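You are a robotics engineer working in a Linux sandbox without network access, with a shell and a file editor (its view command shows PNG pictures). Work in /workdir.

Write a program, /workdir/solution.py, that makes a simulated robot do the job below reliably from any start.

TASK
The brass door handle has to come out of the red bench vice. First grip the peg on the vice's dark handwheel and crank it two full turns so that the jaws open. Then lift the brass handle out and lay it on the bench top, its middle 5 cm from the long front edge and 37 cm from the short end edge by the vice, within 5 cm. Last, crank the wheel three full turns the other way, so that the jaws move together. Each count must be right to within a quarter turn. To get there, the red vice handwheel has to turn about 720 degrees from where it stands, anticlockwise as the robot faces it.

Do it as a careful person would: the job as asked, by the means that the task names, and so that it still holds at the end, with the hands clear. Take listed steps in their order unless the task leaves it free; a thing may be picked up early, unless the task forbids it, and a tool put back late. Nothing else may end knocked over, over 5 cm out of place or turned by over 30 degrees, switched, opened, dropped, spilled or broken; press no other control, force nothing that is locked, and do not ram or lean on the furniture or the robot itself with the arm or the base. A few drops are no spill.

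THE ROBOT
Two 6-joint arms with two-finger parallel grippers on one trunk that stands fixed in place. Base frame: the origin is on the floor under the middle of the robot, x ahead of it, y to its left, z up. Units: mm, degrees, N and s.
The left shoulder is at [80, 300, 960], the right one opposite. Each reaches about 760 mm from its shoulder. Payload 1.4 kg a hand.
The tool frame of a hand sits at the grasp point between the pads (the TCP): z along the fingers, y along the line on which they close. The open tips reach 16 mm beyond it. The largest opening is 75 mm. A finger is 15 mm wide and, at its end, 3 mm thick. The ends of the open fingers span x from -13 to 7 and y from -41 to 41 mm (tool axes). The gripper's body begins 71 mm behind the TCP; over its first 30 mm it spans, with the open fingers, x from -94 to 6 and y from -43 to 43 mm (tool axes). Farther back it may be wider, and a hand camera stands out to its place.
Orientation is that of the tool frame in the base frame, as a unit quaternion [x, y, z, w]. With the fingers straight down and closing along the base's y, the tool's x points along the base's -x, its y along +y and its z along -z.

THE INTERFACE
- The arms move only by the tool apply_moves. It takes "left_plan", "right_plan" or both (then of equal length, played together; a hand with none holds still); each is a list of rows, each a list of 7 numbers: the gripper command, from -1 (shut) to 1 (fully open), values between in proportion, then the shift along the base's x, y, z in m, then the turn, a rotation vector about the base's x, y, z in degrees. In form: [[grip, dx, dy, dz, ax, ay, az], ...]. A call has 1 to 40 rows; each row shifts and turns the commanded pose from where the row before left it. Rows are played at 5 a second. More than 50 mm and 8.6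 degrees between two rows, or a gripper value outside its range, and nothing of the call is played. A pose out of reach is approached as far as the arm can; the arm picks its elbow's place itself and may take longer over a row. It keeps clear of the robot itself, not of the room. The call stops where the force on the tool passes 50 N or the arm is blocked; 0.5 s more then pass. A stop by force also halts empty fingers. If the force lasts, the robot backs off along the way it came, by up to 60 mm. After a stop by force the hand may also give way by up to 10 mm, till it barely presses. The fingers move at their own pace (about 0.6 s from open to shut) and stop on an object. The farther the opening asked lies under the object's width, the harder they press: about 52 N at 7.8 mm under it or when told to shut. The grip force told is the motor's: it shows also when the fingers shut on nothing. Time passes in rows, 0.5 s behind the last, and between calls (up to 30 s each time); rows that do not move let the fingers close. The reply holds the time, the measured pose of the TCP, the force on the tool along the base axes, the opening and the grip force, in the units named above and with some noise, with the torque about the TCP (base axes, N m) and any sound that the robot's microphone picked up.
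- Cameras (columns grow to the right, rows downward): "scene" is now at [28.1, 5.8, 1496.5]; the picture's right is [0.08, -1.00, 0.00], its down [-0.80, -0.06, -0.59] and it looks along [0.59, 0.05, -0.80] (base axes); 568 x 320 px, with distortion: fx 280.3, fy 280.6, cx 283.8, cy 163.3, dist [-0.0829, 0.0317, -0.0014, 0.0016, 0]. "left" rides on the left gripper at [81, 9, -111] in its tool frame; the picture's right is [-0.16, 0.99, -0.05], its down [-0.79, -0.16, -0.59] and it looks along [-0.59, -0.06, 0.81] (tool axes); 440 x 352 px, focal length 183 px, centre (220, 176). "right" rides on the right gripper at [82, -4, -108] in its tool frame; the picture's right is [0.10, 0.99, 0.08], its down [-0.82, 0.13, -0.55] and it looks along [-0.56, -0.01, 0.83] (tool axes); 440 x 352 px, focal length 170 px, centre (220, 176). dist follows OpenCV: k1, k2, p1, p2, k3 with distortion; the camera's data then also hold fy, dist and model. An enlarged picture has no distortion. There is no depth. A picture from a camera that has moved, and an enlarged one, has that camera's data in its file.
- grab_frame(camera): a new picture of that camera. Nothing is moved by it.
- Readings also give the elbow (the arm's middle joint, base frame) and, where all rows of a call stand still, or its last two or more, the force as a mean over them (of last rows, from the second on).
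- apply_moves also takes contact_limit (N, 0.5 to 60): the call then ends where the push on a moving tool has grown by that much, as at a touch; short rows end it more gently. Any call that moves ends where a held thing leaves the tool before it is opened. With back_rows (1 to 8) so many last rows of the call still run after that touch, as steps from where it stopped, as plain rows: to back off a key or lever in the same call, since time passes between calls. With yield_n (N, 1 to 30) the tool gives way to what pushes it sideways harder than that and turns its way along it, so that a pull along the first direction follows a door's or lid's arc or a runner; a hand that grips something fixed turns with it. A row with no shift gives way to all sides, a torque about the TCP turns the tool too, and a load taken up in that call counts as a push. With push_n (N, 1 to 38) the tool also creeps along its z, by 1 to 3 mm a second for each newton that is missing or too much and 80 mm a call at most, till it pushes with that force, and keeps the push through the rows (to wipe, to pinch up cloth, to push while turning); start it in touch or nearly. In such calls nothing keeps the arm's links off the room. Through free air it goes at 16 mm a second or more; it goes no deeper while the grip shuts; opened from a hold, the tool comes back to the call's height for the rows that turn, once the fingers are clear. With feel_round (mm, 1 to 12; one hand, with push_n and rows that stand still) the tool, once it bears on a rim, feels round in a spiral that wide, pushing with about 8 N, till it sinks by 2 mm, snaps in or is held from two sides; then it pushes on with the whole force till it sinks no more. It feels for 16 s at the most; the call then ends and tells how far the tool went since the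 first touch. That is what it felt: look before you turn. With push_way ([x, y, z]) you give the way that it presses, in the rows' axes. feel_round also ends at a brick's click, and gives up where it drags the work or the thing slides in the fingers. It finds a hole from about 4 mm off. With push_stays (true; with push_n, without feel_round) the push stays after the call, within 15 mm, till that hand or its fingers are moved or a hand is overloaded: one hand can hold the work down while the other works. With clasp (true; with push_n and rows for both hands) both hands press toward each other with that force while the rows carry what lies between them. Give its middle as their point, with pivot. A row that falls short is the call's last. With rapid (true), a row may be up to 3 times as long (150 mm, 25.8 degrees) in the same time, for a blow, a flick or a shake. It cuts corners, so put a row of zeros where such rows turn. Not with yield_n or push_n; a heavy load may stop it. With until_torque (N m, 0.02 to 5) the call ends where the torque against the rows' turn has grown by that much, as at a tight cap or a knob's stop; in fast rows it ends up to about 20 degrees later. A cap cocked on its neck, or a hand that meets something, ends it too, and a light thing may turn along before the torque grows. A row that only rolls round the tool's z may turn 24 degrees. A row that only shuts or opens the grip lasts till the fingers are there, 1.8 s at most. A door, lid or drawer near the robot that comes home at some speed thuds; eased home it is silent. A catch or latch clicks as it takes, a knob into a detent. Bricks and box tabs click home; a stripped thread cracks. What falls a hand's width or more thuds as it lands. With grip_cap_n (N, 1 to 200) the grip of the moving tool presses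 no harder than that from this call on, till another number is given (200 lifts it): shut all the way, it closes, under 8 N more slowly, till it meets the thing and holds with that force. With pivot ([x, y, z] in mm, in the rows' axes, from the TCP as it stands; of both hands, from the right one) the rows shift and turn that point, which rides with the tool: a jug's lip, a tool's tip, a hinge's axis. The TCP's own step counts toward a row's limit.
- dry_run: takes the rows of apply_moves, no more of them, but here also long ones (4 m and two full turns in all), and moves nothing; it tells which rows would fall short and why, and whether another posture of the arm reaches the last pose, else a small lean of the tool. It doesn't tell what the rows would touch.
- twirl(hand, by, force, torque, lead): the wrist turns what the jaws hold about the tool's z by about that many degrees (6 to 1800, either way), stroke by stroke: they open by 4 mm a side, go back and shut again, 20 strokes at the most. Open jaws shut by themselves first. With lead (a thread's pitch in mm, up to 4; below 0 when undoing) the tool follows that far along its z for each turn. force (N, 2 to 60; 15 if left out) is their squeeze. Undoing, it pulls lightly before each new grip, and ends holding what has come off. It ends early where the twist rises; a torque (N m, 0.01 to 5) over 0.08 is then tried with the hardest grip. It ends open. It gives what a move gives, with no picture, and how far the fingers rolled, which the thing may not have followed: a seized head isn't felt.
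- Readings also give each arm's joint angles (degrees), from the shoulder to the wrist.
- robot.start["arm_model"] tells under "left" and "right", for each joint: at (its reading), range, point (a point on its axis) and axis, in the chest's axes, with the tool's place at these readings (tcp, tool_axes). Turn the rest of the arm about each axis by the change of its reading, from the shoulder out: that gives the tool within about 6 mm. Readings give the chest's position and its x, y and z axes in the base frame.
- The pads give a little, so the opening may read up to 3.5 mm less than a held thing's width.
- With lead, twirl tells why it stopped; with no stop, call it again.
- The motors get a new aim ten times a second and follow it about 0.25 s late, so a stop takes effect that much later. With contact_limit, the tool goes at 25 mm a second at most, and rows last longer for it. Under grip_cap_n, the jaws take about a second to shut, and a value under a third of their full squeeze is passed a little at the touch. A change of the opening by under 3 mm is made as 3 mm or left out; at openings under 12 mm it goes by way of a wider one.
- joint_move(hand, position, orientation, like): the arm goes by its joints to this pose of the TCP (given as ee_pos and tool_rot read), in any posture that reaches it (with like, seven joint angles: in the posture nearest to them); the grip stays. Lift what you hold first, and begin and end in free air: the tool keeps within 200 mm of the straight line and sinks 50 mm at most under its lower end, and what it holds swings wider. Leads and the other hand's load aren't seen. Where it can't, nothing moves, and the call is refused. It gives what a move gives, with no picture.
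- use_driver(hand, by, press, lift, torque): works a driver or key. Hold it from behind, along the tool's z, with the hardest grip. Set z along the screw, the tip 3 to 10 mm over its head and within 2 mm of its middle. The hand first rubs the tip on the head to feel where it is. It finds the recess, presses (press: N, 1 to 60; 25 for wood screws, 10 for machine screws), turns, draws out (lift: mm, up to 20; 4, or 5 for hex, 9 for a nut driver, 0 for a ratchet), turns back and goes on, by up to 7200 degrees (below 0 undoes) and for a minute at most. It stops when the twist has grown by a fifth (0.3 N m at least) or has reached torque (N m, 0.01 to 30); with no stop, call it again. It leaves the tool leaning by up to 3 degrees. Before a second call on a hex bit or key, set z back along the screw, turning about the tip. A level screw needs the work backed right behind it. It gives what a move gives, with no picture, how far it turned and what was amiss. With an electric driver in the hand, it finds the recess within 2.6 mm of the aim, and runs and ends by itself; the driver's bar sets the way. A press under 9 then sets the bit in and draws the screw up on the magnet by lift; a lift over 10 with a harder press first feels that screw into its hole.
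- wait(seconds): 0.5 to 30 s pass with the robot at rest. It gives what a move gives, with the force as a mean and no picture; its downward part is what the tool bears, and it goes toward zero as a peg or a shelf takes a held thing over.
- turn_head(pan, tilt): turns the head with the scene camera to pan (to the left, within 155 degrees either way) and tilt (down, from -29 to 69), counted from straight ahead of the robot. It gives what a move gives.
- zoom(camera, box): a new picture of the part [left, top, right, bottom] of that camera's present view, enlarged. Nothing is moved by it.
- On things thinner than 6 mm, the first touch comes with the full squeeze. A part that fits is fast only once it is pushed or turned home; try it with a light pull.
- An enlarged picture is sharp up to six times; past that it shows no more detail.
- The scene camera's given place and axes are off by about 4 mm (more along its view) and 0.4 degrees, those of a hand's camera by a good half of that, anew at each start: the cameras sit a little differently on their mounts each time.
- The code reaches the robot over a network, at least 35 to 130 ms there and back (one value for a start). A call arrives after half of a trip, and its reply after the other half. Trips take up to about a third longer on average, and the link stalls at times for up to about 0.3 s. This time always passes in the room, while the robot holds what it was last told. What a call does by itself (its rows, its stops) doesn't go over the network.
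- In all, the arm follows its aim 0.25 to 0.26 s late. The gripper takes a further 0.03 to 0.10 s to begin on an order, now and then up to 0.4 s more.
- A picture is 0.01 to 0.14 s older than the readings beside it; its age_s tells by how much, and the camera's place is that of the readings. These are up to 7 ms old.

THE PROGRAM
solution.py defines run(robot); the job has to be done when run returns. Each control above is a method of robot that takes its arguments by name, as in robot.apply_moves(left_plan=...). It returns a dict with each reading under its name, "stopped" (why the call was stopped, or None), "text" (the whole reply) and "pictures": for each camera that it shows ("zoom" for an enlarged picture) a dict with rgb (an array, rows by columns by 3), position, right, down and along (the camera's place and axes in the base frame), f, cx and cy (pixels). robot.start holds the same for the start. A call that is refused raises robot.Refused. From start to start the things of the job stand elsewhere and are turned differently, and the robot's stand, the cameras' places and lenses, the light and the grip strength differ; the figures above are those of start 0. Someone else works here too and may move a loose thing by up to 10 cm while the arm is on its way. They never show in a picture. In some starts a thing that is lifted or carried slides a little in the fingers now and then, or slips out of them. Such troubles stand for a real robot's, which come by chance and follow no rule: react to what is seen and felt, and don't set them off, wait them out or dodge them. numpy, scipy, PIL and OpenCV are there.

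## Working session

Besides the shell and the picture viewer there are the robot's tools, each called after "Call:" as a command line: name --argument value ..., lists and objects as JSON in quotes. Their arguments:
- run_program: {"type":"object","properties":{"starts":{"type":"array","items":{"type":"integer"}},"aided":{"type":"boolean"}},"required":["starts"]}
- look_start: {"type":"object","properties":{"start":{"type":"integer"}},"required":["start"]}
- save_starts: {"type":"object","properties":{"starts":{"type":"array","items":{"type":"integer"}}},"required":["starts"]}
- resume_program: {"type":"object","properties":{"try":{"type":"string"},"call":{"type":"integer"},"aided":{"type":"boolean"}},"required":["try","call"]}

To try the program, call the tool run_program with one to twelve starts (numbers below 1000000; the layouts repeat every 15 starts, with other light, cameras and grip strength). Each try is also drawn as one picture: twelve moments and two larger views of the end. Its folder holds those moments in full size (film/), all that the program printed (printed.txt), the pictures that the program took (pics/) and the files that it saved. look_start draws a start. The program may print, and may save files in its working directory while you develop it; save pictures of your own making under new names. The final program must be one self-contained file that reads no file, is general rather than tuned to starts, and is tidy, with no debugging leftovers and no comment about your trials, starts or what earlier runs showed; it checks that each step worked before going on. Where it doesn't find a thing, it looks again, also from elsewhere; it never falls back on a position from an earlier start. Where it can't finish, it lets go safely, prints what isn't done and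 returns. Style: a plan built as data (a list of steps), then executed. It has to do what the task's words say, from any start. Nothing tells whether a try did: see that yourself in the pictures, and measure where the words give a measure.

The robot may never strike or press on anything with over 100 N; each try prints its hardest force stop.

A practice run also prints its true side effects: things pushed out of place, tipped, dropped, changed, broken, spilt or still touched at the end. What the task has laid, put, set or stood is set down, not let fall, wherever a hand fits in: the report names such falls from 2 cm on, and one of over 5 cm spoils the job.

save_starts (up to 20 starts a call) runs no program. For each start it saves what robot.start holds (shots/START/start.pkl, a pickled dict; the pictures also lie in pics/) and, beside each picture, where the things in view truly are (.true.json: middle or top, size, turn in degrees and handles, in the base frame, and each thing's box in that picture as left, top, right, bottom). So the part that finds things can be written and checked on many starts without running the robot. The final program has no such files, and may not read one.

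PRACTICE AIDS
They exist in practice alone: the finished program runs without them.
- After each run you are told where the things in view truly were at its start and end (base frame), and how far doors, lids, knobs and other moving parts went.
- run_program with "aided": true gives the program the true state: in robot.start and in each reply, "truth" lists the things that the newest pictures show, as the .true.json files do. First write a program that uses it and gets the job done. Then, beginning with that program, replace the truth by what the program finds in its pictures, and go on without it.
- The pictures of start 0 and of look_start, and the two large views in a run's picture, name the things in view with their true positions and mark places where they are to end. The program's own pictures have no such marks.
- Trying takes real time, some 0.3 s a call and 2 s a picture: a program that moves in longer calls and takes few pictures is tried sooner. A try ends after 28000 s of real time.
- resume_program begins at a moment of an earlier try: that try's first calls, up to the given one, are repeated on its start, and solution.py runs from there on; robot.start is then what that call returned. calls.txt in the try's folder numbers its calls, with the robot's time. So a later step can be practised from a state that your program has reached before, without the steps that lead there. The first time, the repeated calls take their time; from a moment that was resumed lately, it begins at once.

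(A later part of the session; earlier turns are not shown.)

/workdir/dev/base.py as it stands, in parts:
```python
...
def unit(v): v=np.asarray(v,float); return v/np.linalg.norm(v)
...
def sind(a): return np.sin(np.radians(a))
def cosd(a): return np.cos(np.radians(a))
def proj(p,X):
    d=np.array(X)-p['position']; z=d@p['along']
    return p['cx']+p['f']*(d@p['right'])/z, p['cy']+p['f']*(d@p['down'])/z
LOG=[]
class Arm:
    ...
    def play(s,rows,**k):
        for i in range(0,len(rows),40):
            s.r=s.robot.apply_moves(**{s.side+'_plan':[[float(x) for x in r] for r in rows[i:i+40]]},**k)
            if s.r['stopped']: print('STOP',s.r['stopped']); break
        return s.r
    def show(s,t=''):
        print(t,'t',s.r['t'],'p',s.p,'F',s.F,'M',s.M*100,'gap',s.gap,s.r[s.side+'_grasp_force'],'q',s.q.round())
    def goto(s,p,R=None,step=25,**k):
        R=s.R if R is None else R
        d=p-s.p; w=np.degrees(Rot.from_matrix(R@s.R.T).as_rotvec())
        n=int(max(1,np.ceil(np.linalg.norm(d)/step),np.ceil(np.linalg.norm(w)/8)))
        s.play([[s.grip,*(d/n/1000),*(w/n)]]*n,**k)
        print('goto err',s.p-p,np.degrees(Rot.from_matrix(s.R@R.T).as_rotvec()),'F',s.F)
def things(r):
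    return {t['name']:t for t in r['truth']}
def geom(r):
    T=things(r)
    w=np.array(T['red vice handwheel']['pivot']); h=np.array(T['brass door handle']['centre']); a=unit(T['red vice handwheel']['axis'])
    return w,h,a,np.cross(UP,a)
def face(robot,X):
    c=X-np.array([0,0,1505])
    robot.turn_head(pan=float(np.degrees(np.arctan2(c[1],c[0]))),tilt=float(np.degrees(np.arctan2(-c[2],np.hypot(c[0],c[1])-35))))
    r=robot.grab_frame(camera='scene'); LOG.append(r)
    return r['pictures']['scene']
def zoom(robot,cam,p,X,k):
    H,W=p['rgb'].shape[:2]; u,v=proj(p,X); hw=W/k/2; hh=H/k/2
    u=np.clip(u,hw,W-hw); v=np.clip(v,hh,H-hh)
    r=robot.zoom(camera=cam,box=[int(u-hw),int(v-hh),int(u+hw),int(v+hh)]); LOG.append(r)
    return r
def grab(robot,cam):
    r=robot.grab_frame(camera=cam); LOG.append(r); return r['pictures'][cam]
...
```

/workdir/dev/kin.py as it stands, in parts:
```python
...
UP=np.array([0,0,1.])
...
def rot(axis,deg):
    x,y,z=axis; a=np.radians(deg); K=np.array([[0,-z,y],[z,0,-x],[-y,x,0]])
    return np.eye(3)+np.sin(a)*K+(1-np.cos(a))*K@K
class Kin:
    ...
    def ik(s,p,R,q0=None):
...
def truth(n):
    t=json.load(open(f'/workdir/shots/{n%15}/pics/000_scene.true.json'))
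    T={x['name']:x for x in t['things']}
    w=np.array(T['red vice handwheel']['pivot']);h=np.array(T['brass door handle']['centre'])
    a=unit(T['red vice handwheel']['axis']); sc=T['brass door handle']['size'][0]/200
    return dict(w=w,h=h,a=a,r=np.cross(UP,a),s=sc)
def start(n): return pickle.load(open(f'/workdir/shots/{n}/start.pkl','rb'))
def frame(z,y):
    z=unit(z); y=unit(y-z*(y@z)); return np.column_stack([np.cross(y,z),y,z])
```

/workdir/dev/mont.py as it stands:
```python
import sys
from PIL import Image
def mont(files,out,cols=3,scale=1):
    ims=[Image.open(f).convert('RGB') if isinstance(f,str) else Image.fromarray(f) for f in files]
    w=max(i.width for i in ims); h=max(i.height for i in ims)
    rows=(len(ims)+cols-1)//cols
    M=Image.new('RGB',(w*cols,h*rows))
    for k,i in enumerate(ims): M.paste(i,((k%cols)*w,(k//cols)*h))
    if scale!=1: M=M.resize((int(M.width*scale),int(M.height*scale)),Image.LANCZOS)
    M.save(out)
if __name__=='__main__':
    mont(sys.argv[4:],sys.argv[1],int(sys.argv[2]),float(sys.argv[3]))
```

```bash
cd /workdir; python3 -c "
from PIL import Image
a=Image.open('runs/004_start1/pics/023_zoom.png').rotate(180).crop((100,60,360,260)).resize((780,600),Image.LANCZOS)
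b=Image.open('runs/004_start1/pics/004_zoom.png').crop((240,110,450,272)).resize((780,600),Image.LANCZOS)
M=Image.new('RGB',(1560,600));M.paste(a,(0,0));M.paste(b,(780,0));M.resize((1170,450)).save('/tmp/a.png')"
```

```text
(no output)
```

View /tmp/a.png

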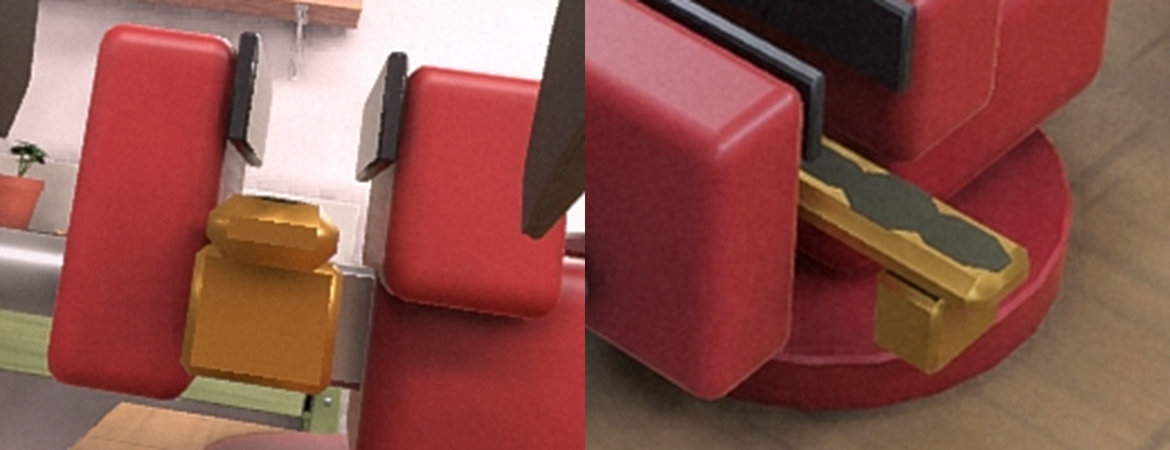

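```bash
cd /workdir/dev; cat > reach3.py <<'E'
from kin import *
np.set_printoptions(precision=0,suppress=True,linewidth=200)
K=Kin(start(0),'left')
for n in (14,5):
    T=truth(n); a,r,w,h=T['a'],T['r'],T['w'],T['h']
    for tau in ((0,15,30) if n==14 else (0,)):
        print('layout',n,'tau',tau,' rows: peg angle; cols: roll -135..135')
        for th in range(0,360,45):
            o=[]
            for ro in range(-135,136,15):
                R=rot(a,ro)@frame(-a*np.cos(np.radians(tau))-UP*np.sin(np.radians(tau)),-r)
                p=w+(40+12)*a+42*(r*np.cos(np.radians(th))+UP*np.sin(np.radians(th)))
                q,e,m=K.ik(p,R,[-np.degrees(np.arctan2(p[1]-300,p[0]-200)),0,140,-40,90,0])
                j=np.argmin(np.minimum(q-K.rng[:,0],K.rng[:,1]-q))
                o.append('%2d%s'%(m,'abcdef'[j]) if e<1 else ' -'+'abcdef'[j])
                if ro==0: q0=q
            print('%3d'%th,*o,q0)
E
python3 reach3.py
```

```text
layout 14 tau 0  rows: peg angle; cols: roll -135..135
  0  -c  -c  -c  -c  -c  -c  -c  -d  -d  -d  -d  -d  -d  -d  -d  -d  -d  -d  -d [-60.  10. 169. -88.  29.  -0.]
 45  -c  -c  -c  -c  -c  1c  3c  5c  7c 10c 12c 11d  9d  6d  2d  -d  -d  -d  -d [-62.  -1. 165. -74.  27.  -0.]
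 90  -d  -d  -d  -d  3d  7c  9c 12c 14c 16c 18d 17d 15d 12d  9d  6d  2d  -d  -d [-65.   1. 158. -69.  24.  -0.]
135  -d  -d  -d  -d  0d  4d  9d 12d 14d 15d 15d 15d 13d 11d  9d  6d  3d  -d  -d [-67.  10. 153. -72.  21.  -0.]
180  -d  -d  -d  -d  -d  -d  -d  2d  5d  6d  7d  7d  6d  5d  3d  0d  -d  -d  -d [-68.  20. 151. -81.  20.  -0.]
225  -c  -d  -d  -d  -d  -d  -d  -d  -d  -d  -d  -d  -d  -d  -d  -d  -d  -d  -d [-67.  28. 154. -88.  21.  -0.]
270  -d  -c  -c  -c  -c  -d  -d  -d  -d  -d  -d  -d  -d  -d  -d  -d  -d  -d  -d [-65.  30. 161. -88.  24.  -0.]
315  -c  -c  -c  -c  -c  -c  -c  -d  -d  -d  -d  -d  -d  -d  -d  -d  -d  -d  -d [-62.  24. 167. -88.  27.  -0.]
layout 14 tau 15  rows: peg angle; cols: roll -135..135
  0  -b  -a  -a  -c  -c  -c  0c  5c 11c 16c 20c 21e 16e 11e  8e  -d  -d  -d  -d [-56. -14. 159. -29.  36. -22.]
 45  -b  -b  -c  -c  -c  1c  6c 12c 17c 22c 26e 20e 15e 10e  7e  5e  -d  -d  -d [-58. -17. 152. -18.  34. -23.]
 90  -d  -c  -c  -c  2c  7c 12c 18c 24c 29e 23e 18e 13e  9e  5e  3e  -d  -d  -d [-61. -12. 145. -13.  31. -26.]
135  -d  -c  -c  -d  6c 10c 15c 22c 28c 26e 21e 16e 12e  7e  3e  1e  -d  -d  -d [-64.  -4. 141. -14.  29. -29.]
180  -d  -c  -c  -d  -d 10c 15c 20c 27c 25e 20e 16e 11e  7e  3e  1e  -d  -d  -d [-65.   3. 141. -21.  28. -31.]
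225  -b  -c  -c  -c  -d  0d 10c 16c 21c 26e 21e 16e 12e  7e  3e  1e  -d  -d  -d [-64.   7. 147. -32.  29. -29.]
270  -b  -b  -c  -c  -c  -d  4c  9c 14c 20c 23e 18e 13e  9e  5e  -d  -d  -d  -d [-61.   6. 155. -40.  31. -26.]
315  -b  -b  -c  -c  -c  -c  0c  4c  9c 15c 20c 20e 15e 10e  7e  -d  -d  -d  -d [-58.  -3. 160. -40.  34. -23.]
layout 14 tau 30  rows: peg angle; cols: roll -135..135
  0  -b  -b  -b  -c  -c  0c  7c 14c 22c 29c 35e 27e 19e 12e  6e  -d  -d  -d  -d [-50. -16. 146.   3.  47. -32.]
 45  -b  -b  -c  -c  -c  5c 13c 21c 29c 36c 34e 26e 19e 12e  6e  -d  -d  -d  -d [-52. -16. 138.  12.  46. -34.]
 90  -b  -a  -c  -c  3c 10c 18c 27c 35c 41e 33e 25e 18e 12e  -d  -d  -d  -d  -d [-56. -11. 131.  17.  43. -38.]
135  -b  -a  -c  -d  5c 12c 20c 29c 38c 39e 31e 24e 18e 13e  -d  -d  -d  -d  -d [-59.  -4. 127.  16.  41. -41.]
180  -b  -a  -c  -c  4d 10c 18c 26c 36c 38e 31e 24e 18e 13e  -d  -d  -d  -d  -d [-60.   2. 129.  10.  40. -43.]
225  -b  -b  -a  -c  -d  6c 12c 21c 29c 39e 31e 24e 18e 13e  -d  -d  -d  -d  -d [-59.   3. 136.   1.  41. -41.]
270  -b  -b  -a  -c  -c  1c  7c 14c 22c 31c 33e 25e 18e 12e  7e  -d  -d  -d  -d [-56.  -1. 144.  -6.  43. -38.]
315  -b  -b  -b  -c  -c  -c  4c 11c 19c 27c 34c 26e 19e 12e  6e  -d  -d  -d  -d [-52.  -9. 148.  -5.  46. -34.]
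layout 5 tau 0  rows: peg angle; cols: roll -135..135
  0  -f  -f  9d 11d 14d 16d 17d 18d 19d 19d 18d 16d 14d 11d  8d  6d  3d  -f  -d [ 33.  23. 136. -69. 117.  -0.]
 45  -f  -f 12f 17d 19d 22d 24d 25d 26d 26d 25d 23d 21d 19d 16d 13d 10d  -f  -f [ 32.  17. 135. -62. 115.  -0.]
 90  -f  -f 12f 18d 21d 23d 25d 27d 28d 28d 27d 26d 24d 21d 18d 15d 12d  -f  -f [ 27.  12. 137. -60. 110.  -0.]
135  -f  -f 11d 14d 16d 19d 21d 23d 24d 24d 23d 22d 20d 17d 14d 11d  8d  -f  -f [ 22.  13. 140. -63. 105.  -0.]
180  -d  -f  3d  6d  8d 11d 13d 15d 15d 16d 15d 14d 11d  9d  6d  3d  0d  -d  -d [ 20.  19. 143. -72. 103.  -0.]
225  -d  -d  -d  0d  2d  4d  6d  7d  8d  8d  7d  6d  4d  1d  -d  -d  -d  -d  -d [ 22.  27. 143. -80. 105.  -0.]
270  -d  -d  -d  0d  2d  3d  5d  6d  6d  6d  5d  4d  2d  -d  -d  -d  -d  -d  -d [ 27.  31. 140. -81. 110.  -0.]
315  -d  -f  2d  4d  7d  8d 10d 11d 11d 11d 10d  8d  6d  3d  1d  -d  -d  -d  -d [ 32.  29. 138. -77. 115.  -0.]
```

```bash
cd /workdir; cat > dev/e4.py <<'E'
def main(robot):
    L=Arm(robot,'left')
    P=np.array([520,330,1050.]); v=unit(P-[35,20,1510])
    z=unit(np.array([0.6,-0.6,0.0])-v*(v@[0.6,-0.6,0.0]))
    p=face(robot,P-z*60)
    L.goto(P,frame(z,np.cross(UP,z)))
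    for y in (v,np.cross(z,v)):
        L.goto(P,frame(z,y)); L.show(); zoom(robot,'scene',p,P-z*60,2)
E
cat dev/base.py dev/e4.py > solution.py
```

```text
(no output)
```

Call:
run_program --starts '[0]' --aided true

```text
start 0: the program ran to its end; ended at 10 s after 7 calls; force stops 0; side effects: none; picture: runs/007_start0/film.png
truly, at the start (base frame, mm): red vice handwheel middle [553.0, 79.0, 945.0], turned to 1740.0 degrees (shut 0.0, open 3600.0); brass door handle middle [660.0, 91.0, 952.0], turned 94.0 degrees; main bench top [1091.0, -810.0, 882.0], turned -86.0 degrees; red vice jaw middle [650.0, 91.0, 960.0], slid to 29.0 (shut 0.0, open 60.0)
truly, at the end (base frame, mm): red vice handwheel middle [553.0, 79.0, 945.0], turned to 1740.0 degrees (shut 0.0, open 3600.0); brass door handle middle [660.0, 91.0, 952.0], turned 94.0 degrees; red vice jaw middle [650.0, 91.0, 960.0], slid to 29.0 (shut 0.0, open 60.0); oak batten middle [893.0, 169.0, 917.0], turned -104.0 degrees
truly, parts that move: red vice handwheel turns from 0 (shut) to 3600 (open) degrees: 1740 at the start, 1740 to 1740 on the way, 1740 at the end; red vice jaw slides from 0 (shut) to 60 (open) mm: 29 at the start, 29 to 29 on the way, 29 at the end
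goto err [-1.3 -1.8  2.4] [-0.1 -0.3 -0. ] F [-5.8 -4.5 -0.8]
goto err [-0.5 -0.3 -1.1] [ 0.1 -0.3 -0.1] F [-0.4 -1.5 -0.3]
 t 6.6 p [ 519.5  329.7 1048.9] F [-0.4 -1.5 -0.3] M [ 4. -8. -2.] gap 75.0 0.0 q [-26.  31.   0. 111. -79.  13.  66.]
goto err [ 2.2  4.2 -3.6] [-0.3  0.9  0.1] F [2.9 2.6 0.4]
 t 9.6 p [ 522.2  334.2 1046.4] F [2.9 2.6 0.4] M [-6.  7. -1.] gap 75.0 0.1 q [-24.  21.   0. 127. -81.  15. -28.]
```

```bash
cd /workdir; cat > dev/v4.py <<'E'
from base import *
import cv2,glob
from mont import mont
L=pickle.load(open(sorted(glob.glob('/workdir/runs/*'))[-1]+'/out.pkl','rb'))
ims=[]
for k,r in enumerate(L[1:]):
    p=r['pictures']['zoom']; im=cv2.resize(p['rgb'],None,fx=1.5,fy=1.5,interpolation=cv2.INTER_CUBIC)
    P=np.array(r['left_ee_pos']);R=Rot.from_quat(r['left_tool_rot']).as_matrix()
    for u in range(-100,101,20):
        for z in range(-180,21,20):
            X=P+R@([u,-40,z] if k==0 else [-20,u,z])
            q=np.array(proj(p,X))*1.5
            cv2.circle(im,(int(q[0]),int(q[1])),3 if u==0==z else 1,(0,255,0) if u==0 or z==0 else (255,0,0),-1)
    ims.append(im)
mont(ims,'/tmp/a.png',2)
E
cd dev; python3 v4.py
```

```text
Traceback (most recent call last):
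  File "/workdir/dev/v4.py", line 8, in <module>
    P=np.array(r['left_ee_pos']);R=Rot.from_quat(r['left_tool_rot']).as_matrix()
               ~^^^^^^^^^^^^^^^
KeyError: 'left_ee_pos'
```

View /tmp/a.png

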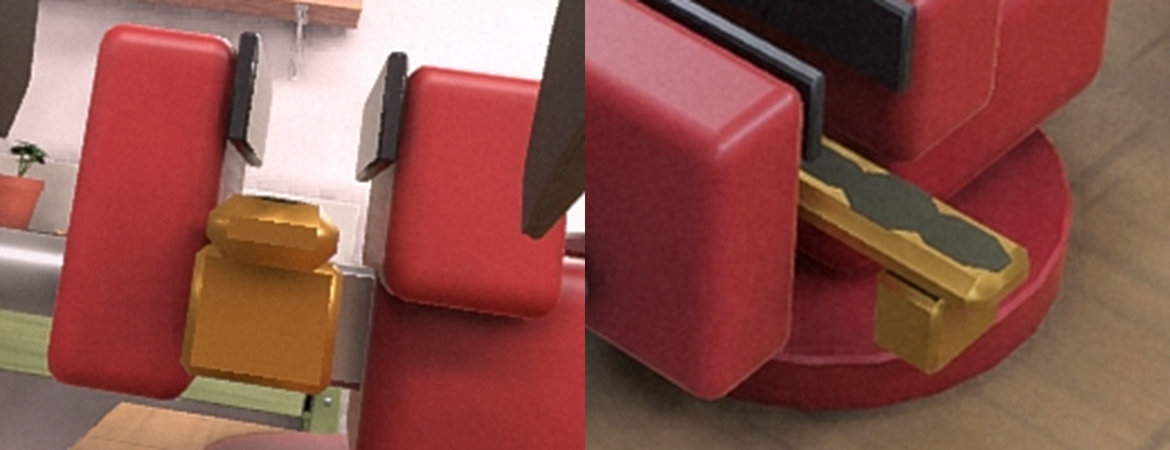

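```bash
cd /workdir/dev; python3 - <<'E'
s=open('v4.py').read()
s=s.replace("    P=np.array(r['left_ee_pos']);R=Rot.from_quat(r['left_tool_rot']).as_matrix()","    P=np.array([520,330,1050.]); v=unit(P-[35,20,1510]); zz=unit(np.array([0.6,-0.6,0.0])-v*(v@[0.6,-0.6,0.0])); R=frame(zz,(v,np.cross(zz,v))[k]); P=np.array([[519.5,329.7,1048.9],[522.2,334.2,1046.4]][k])")
open('v4.py','w').write(s)
E
python3 v4.py
```

```text
(no output)
```

View /tmp/a.png

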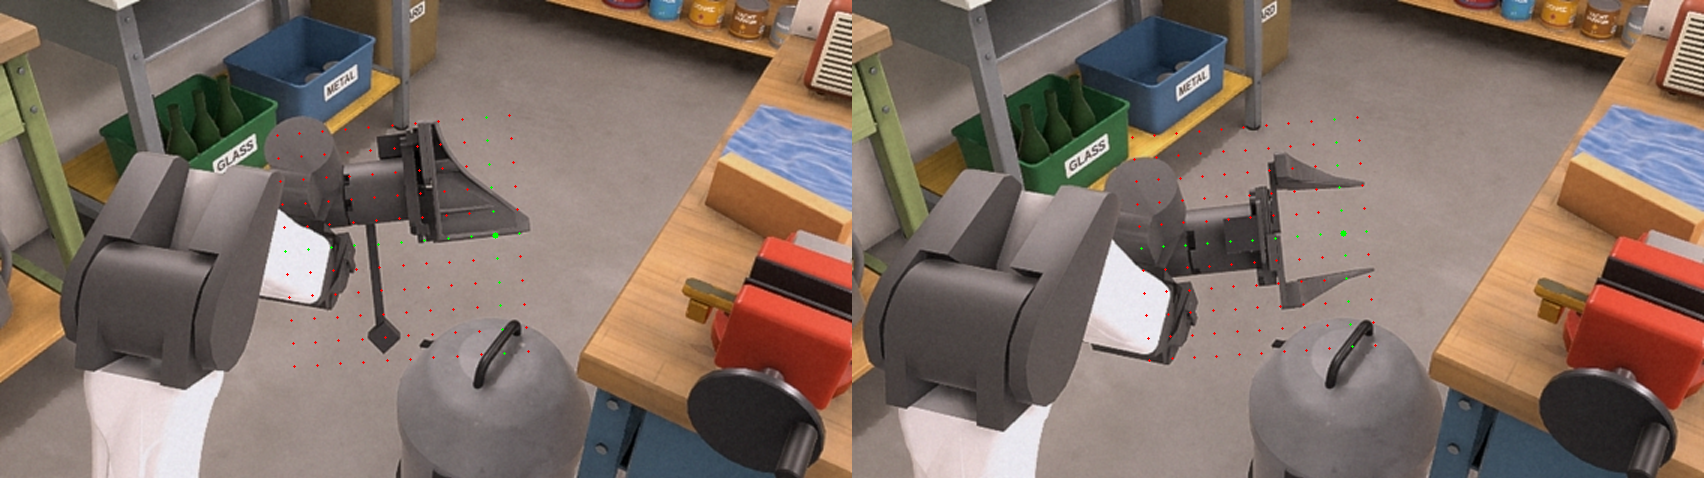

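```bash
cd /workdir; cat > dev/e5.py <<'E'
def main(robot):
    w,h,a,r=geom(robot.start)
    LOG.append(robot.start)
    p=face(robot,(w+h)/2)
    zoom(robot,'scene',p,(w+h)/2,3)
    L=Arm(robot,'left')
    far=w[1]>300
    def look(A,P,R,X,k):
        A.goto(P,R); A.play([[1,0,0,0,0,0,0]]); q=grab(robot,A.side); LOG.pop(); z=zoom(robot,A.side,q,X,k); z['read']=A.r; z['side']=A.side
    L.goto(L.p+UP*80)
    if not far:
        for ro in (-90,0,90):
            R=Rot.from_rotvec(a*np.radians(ro)).as_matrix()@frame(-a*cosd(10)-UP*sind(10),-r)
            look(L,w+a*100+r*36+UP*30,R,w-a*20,1.6)
    else:
        R=frame(-a*cosd(30)-UP*sind(30),-r)
        look(L,w+a*100+r*36+UP*30,R,w-a*20,1.6)
    if a[1]>.5:
        A=Arm(robot,'right'); A.goto(A.p+UP*140)
        R=frame(-UP*cosd(60)-r*sind(60),a)
        look(A,h+r*150+UP*70,R,h+r*50,1.6)
        look(A,h+r*130+UP*30,R,h+r*50,1.6)
    elif not far:
        L.goto(L.p+UP*80+a*30)
        R=Rot.from_rotvec(r*np.radians(54)).as_matrix()@frame(-UP*cosd(30)+r*sind(30),-a)
        look(L,h-r*85-R[:,2]*70,R,h-r*50,1.6)
        L.goto(L.p+a*100-r*100)
        A=Arm(robot,'right'); A.goto(A.p+UP*140)
        R=Rot.from_rotvec(r*np.radians(54)).as_matrix()@frame(-UP*cosd(40)-r*sind(40),a)
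        look(A,h+r*85-R[:,2]*70,R,h+r*50,1.6)
E
cat dev/base.py dev/e5.py | sed "s/^        print('goto err.*$//" > solution.py
```

```text
(no output)
```

Call:
run_program --starts '[15,2,25,12]' --aided true

```text
start 15: the program ran to its end; ended at 31 s after 27 calls; force stops 0; side effects: none; picture: runs/008_start15/film.png
truly, at the start (base frame, mm): red vice handwheel middle [553.0, 79.0, 945.0], turned to 1740.0 degrees (shut 0.0, open 3600.0); brass door handle middle [660.0, 92.0, 952.0], turned 94.0 degrees; main bench top [1091.0, -810.0, 882.0], turned -86.0 degrees; red vice jaw middle [650.0, 91.0, 960.0], slid to 29.0 (shut 0.0, open 60.0)
truly, at the end (base frame, mm): red vice handwheel middle [553.0, 79.0, 945.0], turned to 1740.0 degrees (shut 0.0, open 3600.0); brass door handle middle [660.0, 92.0, 952.0], turned 94.0 degrees; main bench top [1091.0, -810.0, 882.0], turned -86.0 degrees; red vice jaw middle [650.0, 91.0, 960.0], slid to 29.0 (shut 0.0, open 60.0); spanners drawer middle [753.0, -60.0, 747.0], slid to 0.0 (shut 0.0, open 340.0); oak batten middle [893.0, 169.0, 917.0], turned -104.0 degrees; skate wheel bearing middle [976.0, -201.0, 909.0], slid to 0.0 (shut 0.0, open 7.0); skate wheel middle [976.0, -201.0, 894.0], turned 136.0 degrees; second skate wheel bearing middle [954.0, -306.0, 909.0], slid to 0.0 (shut 0.0, open 7.0); skate wheel middle [954.0, -306.0, 894.0], turned 101.0 degrees
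truly, parts that move: red vice handwheel turns from 0 (shut) to 3600 (open) degrees: 1740 at the start, 1740 to 1740 on the way, 1740 at the end; red vice jaw slides from 0 (shut) to 60 (open) mm: 29 at the start, 29 to 29 on the way, 29 at the end; spanners drawer slides from 0 (shut) to 340 (open) mm: 0 at the start, 0 to 0 on the way, 0 at the end; skate wheel bearing slides from 0 (shut) to 7 (open) mm: 0 at the start, 0 to 0 on the way, 0 at the end; second skate wheel bearing slides from 0 (shut) to 7 (open) mm: 0 at the start, 0 to 0 on the way, 0 at the end

start 2: the program ran to its end; ended at 25 s after 25 calls; force stops 0; side effects: none; picture: runs/008_start2/film.png
truly, at the start (base frame, mm): red vice handwheel middle [648.0, 2.0, 943.0], turned to 1740.0 degrees (shut 0.0, open 3600.0); brass door handle middle [725.0, -72.0, 951.0], turned 44.0 degrees; main bench top [308.0, -980.0, 881.0], turned -136.0 degrees; screwdrivers drawer middle [297.0, -598.0, 746.0], slid to 0.0 (shut 0.0, open 340.0); skate wheel middle [615.0, -544.0, 893.0], turned 33.0 degrees; second skate wheel bearing middle [615.0, -544.0, 908.0], slid to 0.0 (shut 0.0, open 7.0); spanners drawer middle [669.0, -241.0, 746.0], slid to 0.0 (shut 0.0, open 340.0); skate wheel middle [697.0, -483.0, 893.0], turned 54.0 degrees; skate wheel bearing middle [697.0, -483.0, 908.0], slid to 0.0 (shut 0.0, open 7.0)
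truly, at the end (base frame, mm): red vice handwheel middle [648.0, 2.0, 943.0], turned to 1740.0 degrees (shut 0.0, open 3600.0); brass door handle middle [725.0, -72.0, 951.0], turned 44.0 degrees; red vice jaw middle [719.0, -65.0, 958.0], slid to 29.0 (shut 0.0, open 60.0); spanners drawer middle [669.0, -241.0, 746.0], slid to 0.0 (shut 0.0, open 340.0); oak batten middle [936.0, -185.0, 916.0], turned -121.0 degrees; skate wheel bearing middle [697.0, -483.0, 908.0], slid to 0.0 (shut 0.0, open 7.0); skate wheel middle [697.0, -483.0, 893.0], turned 54.0 degrees
truly, parts that move: red vice handwheel turns from 0 (shut) to 3600 (open) degrees: 1740 at the start, 1740 to 1740 on the way, 1740 at the end; screwdrivers drawer slides from 0 (shut) to 340 (open) mm: 0 at the start, 0 to 0 on the way, 0 at the end; second skate wheel bearing slides from 0 (shut) to 7 (open) mm: 0 at the start, 0 to 0 on the way, 0 at the end; spanners drawer slides from 0 (shut) to 340 (open) mm: 0 at the start, 0 to 0 on the way, 0 at the end; skate wheel bearing slides from 0 (shut) to 7 (open) mm: 0 at the start, 0 to 0 on the way, 0 at the end; red vice jaw slides from 0 (shut) to 60 (open) mm: 29 at the start, 29 to 29 on the way, 29 at the end

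start 25: the program ran to its end; ended at 31 s after 27 calls; force stops 0; side effects: none; picture: runs/008_start25/film.png
truly, at the start (base frame, mm): red vice handwheel middle [565.0, 71.0, 955.0], turned to 1740.0 degrees (shut 0.0, open 3600.0); brass door handle middle [675.0, 71.0, 962.0], turned 87.0 degrees; main bench top [1003.0, -895.0, 891.0], turned -93.0 degrees; red vice jaw middle [665.0, 71.0, 969.0], slid to 29.6 (shut 0.0, open 61.0); spanners drawer middle [751.0, -94.0, 753.0], slid to 0.0 (shut 0.0, open 347.0)
truly, at the end (base frame, mm): red vice handwheel middle [565.0, 71.0, 955.0], turned to 1740.0 degrees (shut 0.0, open 3600.0); brass door handle middle [675.0, 71.0, 962.0], turned 87.0 degrees; main bench top [1003.0, -895.0, 891.0], turned -93.0 degrees; red vice jaw middle [665.0, 71.0, 969.0], slid to 29.6 (shut 0.0, open 61.0); spanners drawer middle [751.0, -94.0, 753.0], slid to 0.0 (shut 0.0, open 347.0); oak batten middle [960.0, 101.0, 926.0], turned -96.0 degrees; skate wheel middle [952.0, -248.0, 903.0], turned 57.0 degrees; skate wheel middle [941.0, -349.0, 903.0], turned 166.0 degrees
truly, parts that move: red vice handwheel turns from 0 (shut) to 3600 (open) degrees: 1740 at the start, 1740 to 1740 on the way, 1740 at the end; red vice jaw slides from 0 (shut) to 61 (open) mm: 29.6 at the start, 29.6 to 29.6 on the way, 29.6 at the end; spanners drawer slides from 0 (shut) to 347 (open) mm: 0 at the start, 0 to 0 on the way, 0 at the end

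start 12: the program ran to its end; ended at 24 s after 25 calls; force stops 0; side effects: none; picture: runs/008_start12/film.png
truly, at the start (base frame, mm): red vice handwheel middle [609.0, -79.0, 939.0], turned to 1740.0 degrees (shut 0.0, open 3600.0); brass door handle middle [679.0, -159.0, 946.0], turned 38.0 degrees; main bench top [178.0, -1025.0, 876.0], turned -142.0 degrees; spanners drawer middle [608.0, -323.0, 741.0], slid to 0.0 (shut 0.0, open 340.0); screwdrivers drawer middle [204.0, -643.0, 741.0], slid to 0.0 (shut 0.0, open 340.0); skate wheel middle [521.0, -624.0, 888.0], turned 108.0 degrees; second skate wheel bearing middle [521.0, -624.0, 903.0], slid to 0.0 (shut 0.0, open 7.0); red vice jaw middle [674.0, -153.0, 953.0], slid to 29.0 (shut 0.0, open 60.0); skate wheel middle [608.0, -572.0, 888.0], turned 5.0 degrees; skate wheel bearing middle [608.0, -572.0, 903.0], slid to 0.0 (shut 0.0, open 7.0)
truly, at the end (base frame, mm): red vice handwheel middle [609.0, -79.0, 939.0], turned to 1740.0 degrees (shut 0.0, open 3600.0); brass door handle middle [679.0, -159.0, 946.0], turned 38.0 degrees; red vice jaw middle [674.0, -153.0, 953.0], slid to 29.0 (shut 0.0, open 60.0); oak batten middle [760.0, -385.0, 911.0], turned -133.0 degrees; spanners drawer middle [608.0, -323.0, 741.0], slid to 0.0 (shut 0.0, open 340.0); skate wheel bearing middle [608.0, -572.0, 903.0], slid to 0.0 (shut 0.0, open 7.0); skate wheel middle [608.0, -572.0, 888.0], turned 5.0 degrees; oil can middle [852.0, -619.0, 969.0], turned 158.0 degrees
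truly, parts that move: red vice handwheel turns from 0 (shut) to 3600 (open) degrees: 1740 at the start, 1740 to 1740 on the way, 1740 at the end; spanners drawer slides from 0 (shut) to 340 (open) mm: 0 at the start, 0 to 0 on the way, 0 at the end; screwdrivers drawer slides from 0 (shut) to 340 (open) mm: 0 at the start, 0 to 0 on the way, 0 at the end; second skate wheel bearing slides from 0 (shut) to 7 (open) mm: 0 at the start, 0 to 0 on the way, 0 at the end; red vice jaw slides from 0 (shut) to 60 (open) mm: 29 at the start, 29 to 29 on the way, 29 at the end; skate wheel bearing slides from 0 (shut) to 7 (open) mm: 0 at the start, 0 to 0 on the way, 0 at the end
```

```bash
cd /workdir/dev; cat > vis0.py <<'E'
import numpy as np, cv2, pickle, itertools
from scipy.spatial import ConvexHull
from scipy.spatial.transform import Rotation as Rot
from scipy.optimize import least_squares
from base import *
from mont import mont
def rv(v): return Rot.from_rotvec(np.radians(v)).as_matrix()
def box(u,v,w,r):
    dirs=np.array([unit(d) for d in itertools.product((0,1),repeat=3) if any(d)])
    lo,hi=np.array([u,v,w],float).T; mid=(lo+hi)/2; half=(hi-lo)/2-r
    return np.vstack([mid+(half+r*dirs)*s for s in itertools.product((-1,1),repeat=3)])
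def cyl(axis,span,r,c=(0,0),n=32):
    t=np.linspace(0,2*np.pi,n,endpoint=False)
    ring=np.c_[c[0]+r*np.cos(t),c[1]+r*np.sin(t)]
    return np.vstack([np.insert(ring,axis,e,axis=1) for e in span])
D=dict(wr=55,w0=-6,w1=6,pr=10,pe=-62,pR=42,jw=55,j0=55,j1=89,jb=-22,jt=58,padw=55,padb=37,padt=60,pad=4,k0=126,k1=160,kb=15,kt=58,bw=40,b0=122,b1=235,bt=25,bb=-42,sr=70,sv=155,st=-42,
 hl=100,hw=11,hb=15,fu=80,fl=10,ft=15,fw=14,front=40,end=-170,th=40,sp=11)
def parts(d,s):
    g=type('D',(),d); pw=(-g.padw,g.padw); hv=s['hv']; hu=s['hu']; hz=s['hz']
    H=lambda P:P@rv([0,0,s['hyaw']]).T+[hu,hv,hz]
    return [('wheel','dark',cyl(1,(g.w0,g.w1),g.wr)),('peg','dark',cyl(1,(g.pe,g.w0+1),g.pr,(g.pR*cosd(30),g.pR*sind(30)),16)),
     ('spindle','other',cyl(1,(0,130),g.sp,n=16)),
     ('jaw','red',box((-g.jw,g.jw),(g.j0,g.j1),(g.jb,g.jt),5)),
     ('pad','dark',box(pw,(g.j1,g.j1+g.pad),(g.padb,g.padt),1)),
     ('pad2','dark',box(pw,(g.k0-g.pad,g.k0),(g.padb,g.padt),1)),
     ('jaw2','red',box((-g.jw,g.jw),(g.k0,g.k1),(g.kb,g.kt),5)),
     ('body','red',box((-g.bw,g.bw),(g.b0,g.b1),(g.bb,g.bt),8)),
     ('base','red',cyl(2,(-60,g.st),g.sr,(0,g.sv))),
     ('bar','brass',H(box((-g.hl,g.hl),(-g.hw,g.hw),(g.hb,27),4))),
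     ('foot','brass',H(box((g.fu-g.fl,g.fu+g.fl),(-g.fw,g.fw),(-7,g.ft),2))),
     ('foot2','brass',H(box((-g.fu-g.fl,-g.fu+g.fl),(-g.fw,g.fw),(-7,g.ft),2))),
     ]
class View:
    def __init__(s,p):
        s.rgb=p['rgb']; s.C=np.array(p['position']); s.R=Rot.from_matrix(np.array([p['right'],p['down'],p['along']])).as_matrix(); s.f=p['f']; s.c=np.array([p['cx'],p['cy']])-.5
        im=cv2.GaussianBlur(s.rgb.astype(np.float32),(0,0),.8); R,G,B=im.transpose(2,0,1); S=R+G+B+30
        s.feat=np.dstack([np.log(S),(R+B-2*G)/S,(G-B)/S])
    def project(s,X):
        d=(X-s.C)@s.R.T; return s.c+s.f*d[:,:2]/d[:,2:]
    def rays(s,uv): return np.c_[(uv-s.c)/s.f,np.ones(len(uv))]@s.R
def load(d):
    L=pickle.load(open(f'/workdir/runs/{d}/out.pkl','rb'))
    return L
if __name__=='__main__':
  ims=[]
  for d in ('008_start15','008_start2'):
    L=load(d); w,h,a,r=geom(L[0]); sc=things(L[0])['brass door handle']['size'][0]/200
    B=np.array([r,-a,UP])
    for z in [L[i] for i in (2,4,6,7)]:
        V=View(z['pictures']['zoom']); im=V.rgb.copy()
        for n,c,P in parts(D,dict(hu=0,hv=103,hz=0,hyaw=0)):
            q=V.project(w+sc*P@B); cv2.polylines(im,[cv2.convexHull((q*16).astype(np.int32))],True,(0,255,0),1,cv2.LINE_AA,4)
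        ims.append(im[:,-440-(im.shape[1]-440)//2:][:,:440])
  mont(ims,'/tmp/a.png',4)
E
python3 vis0.py
```

```text
(no output)
```

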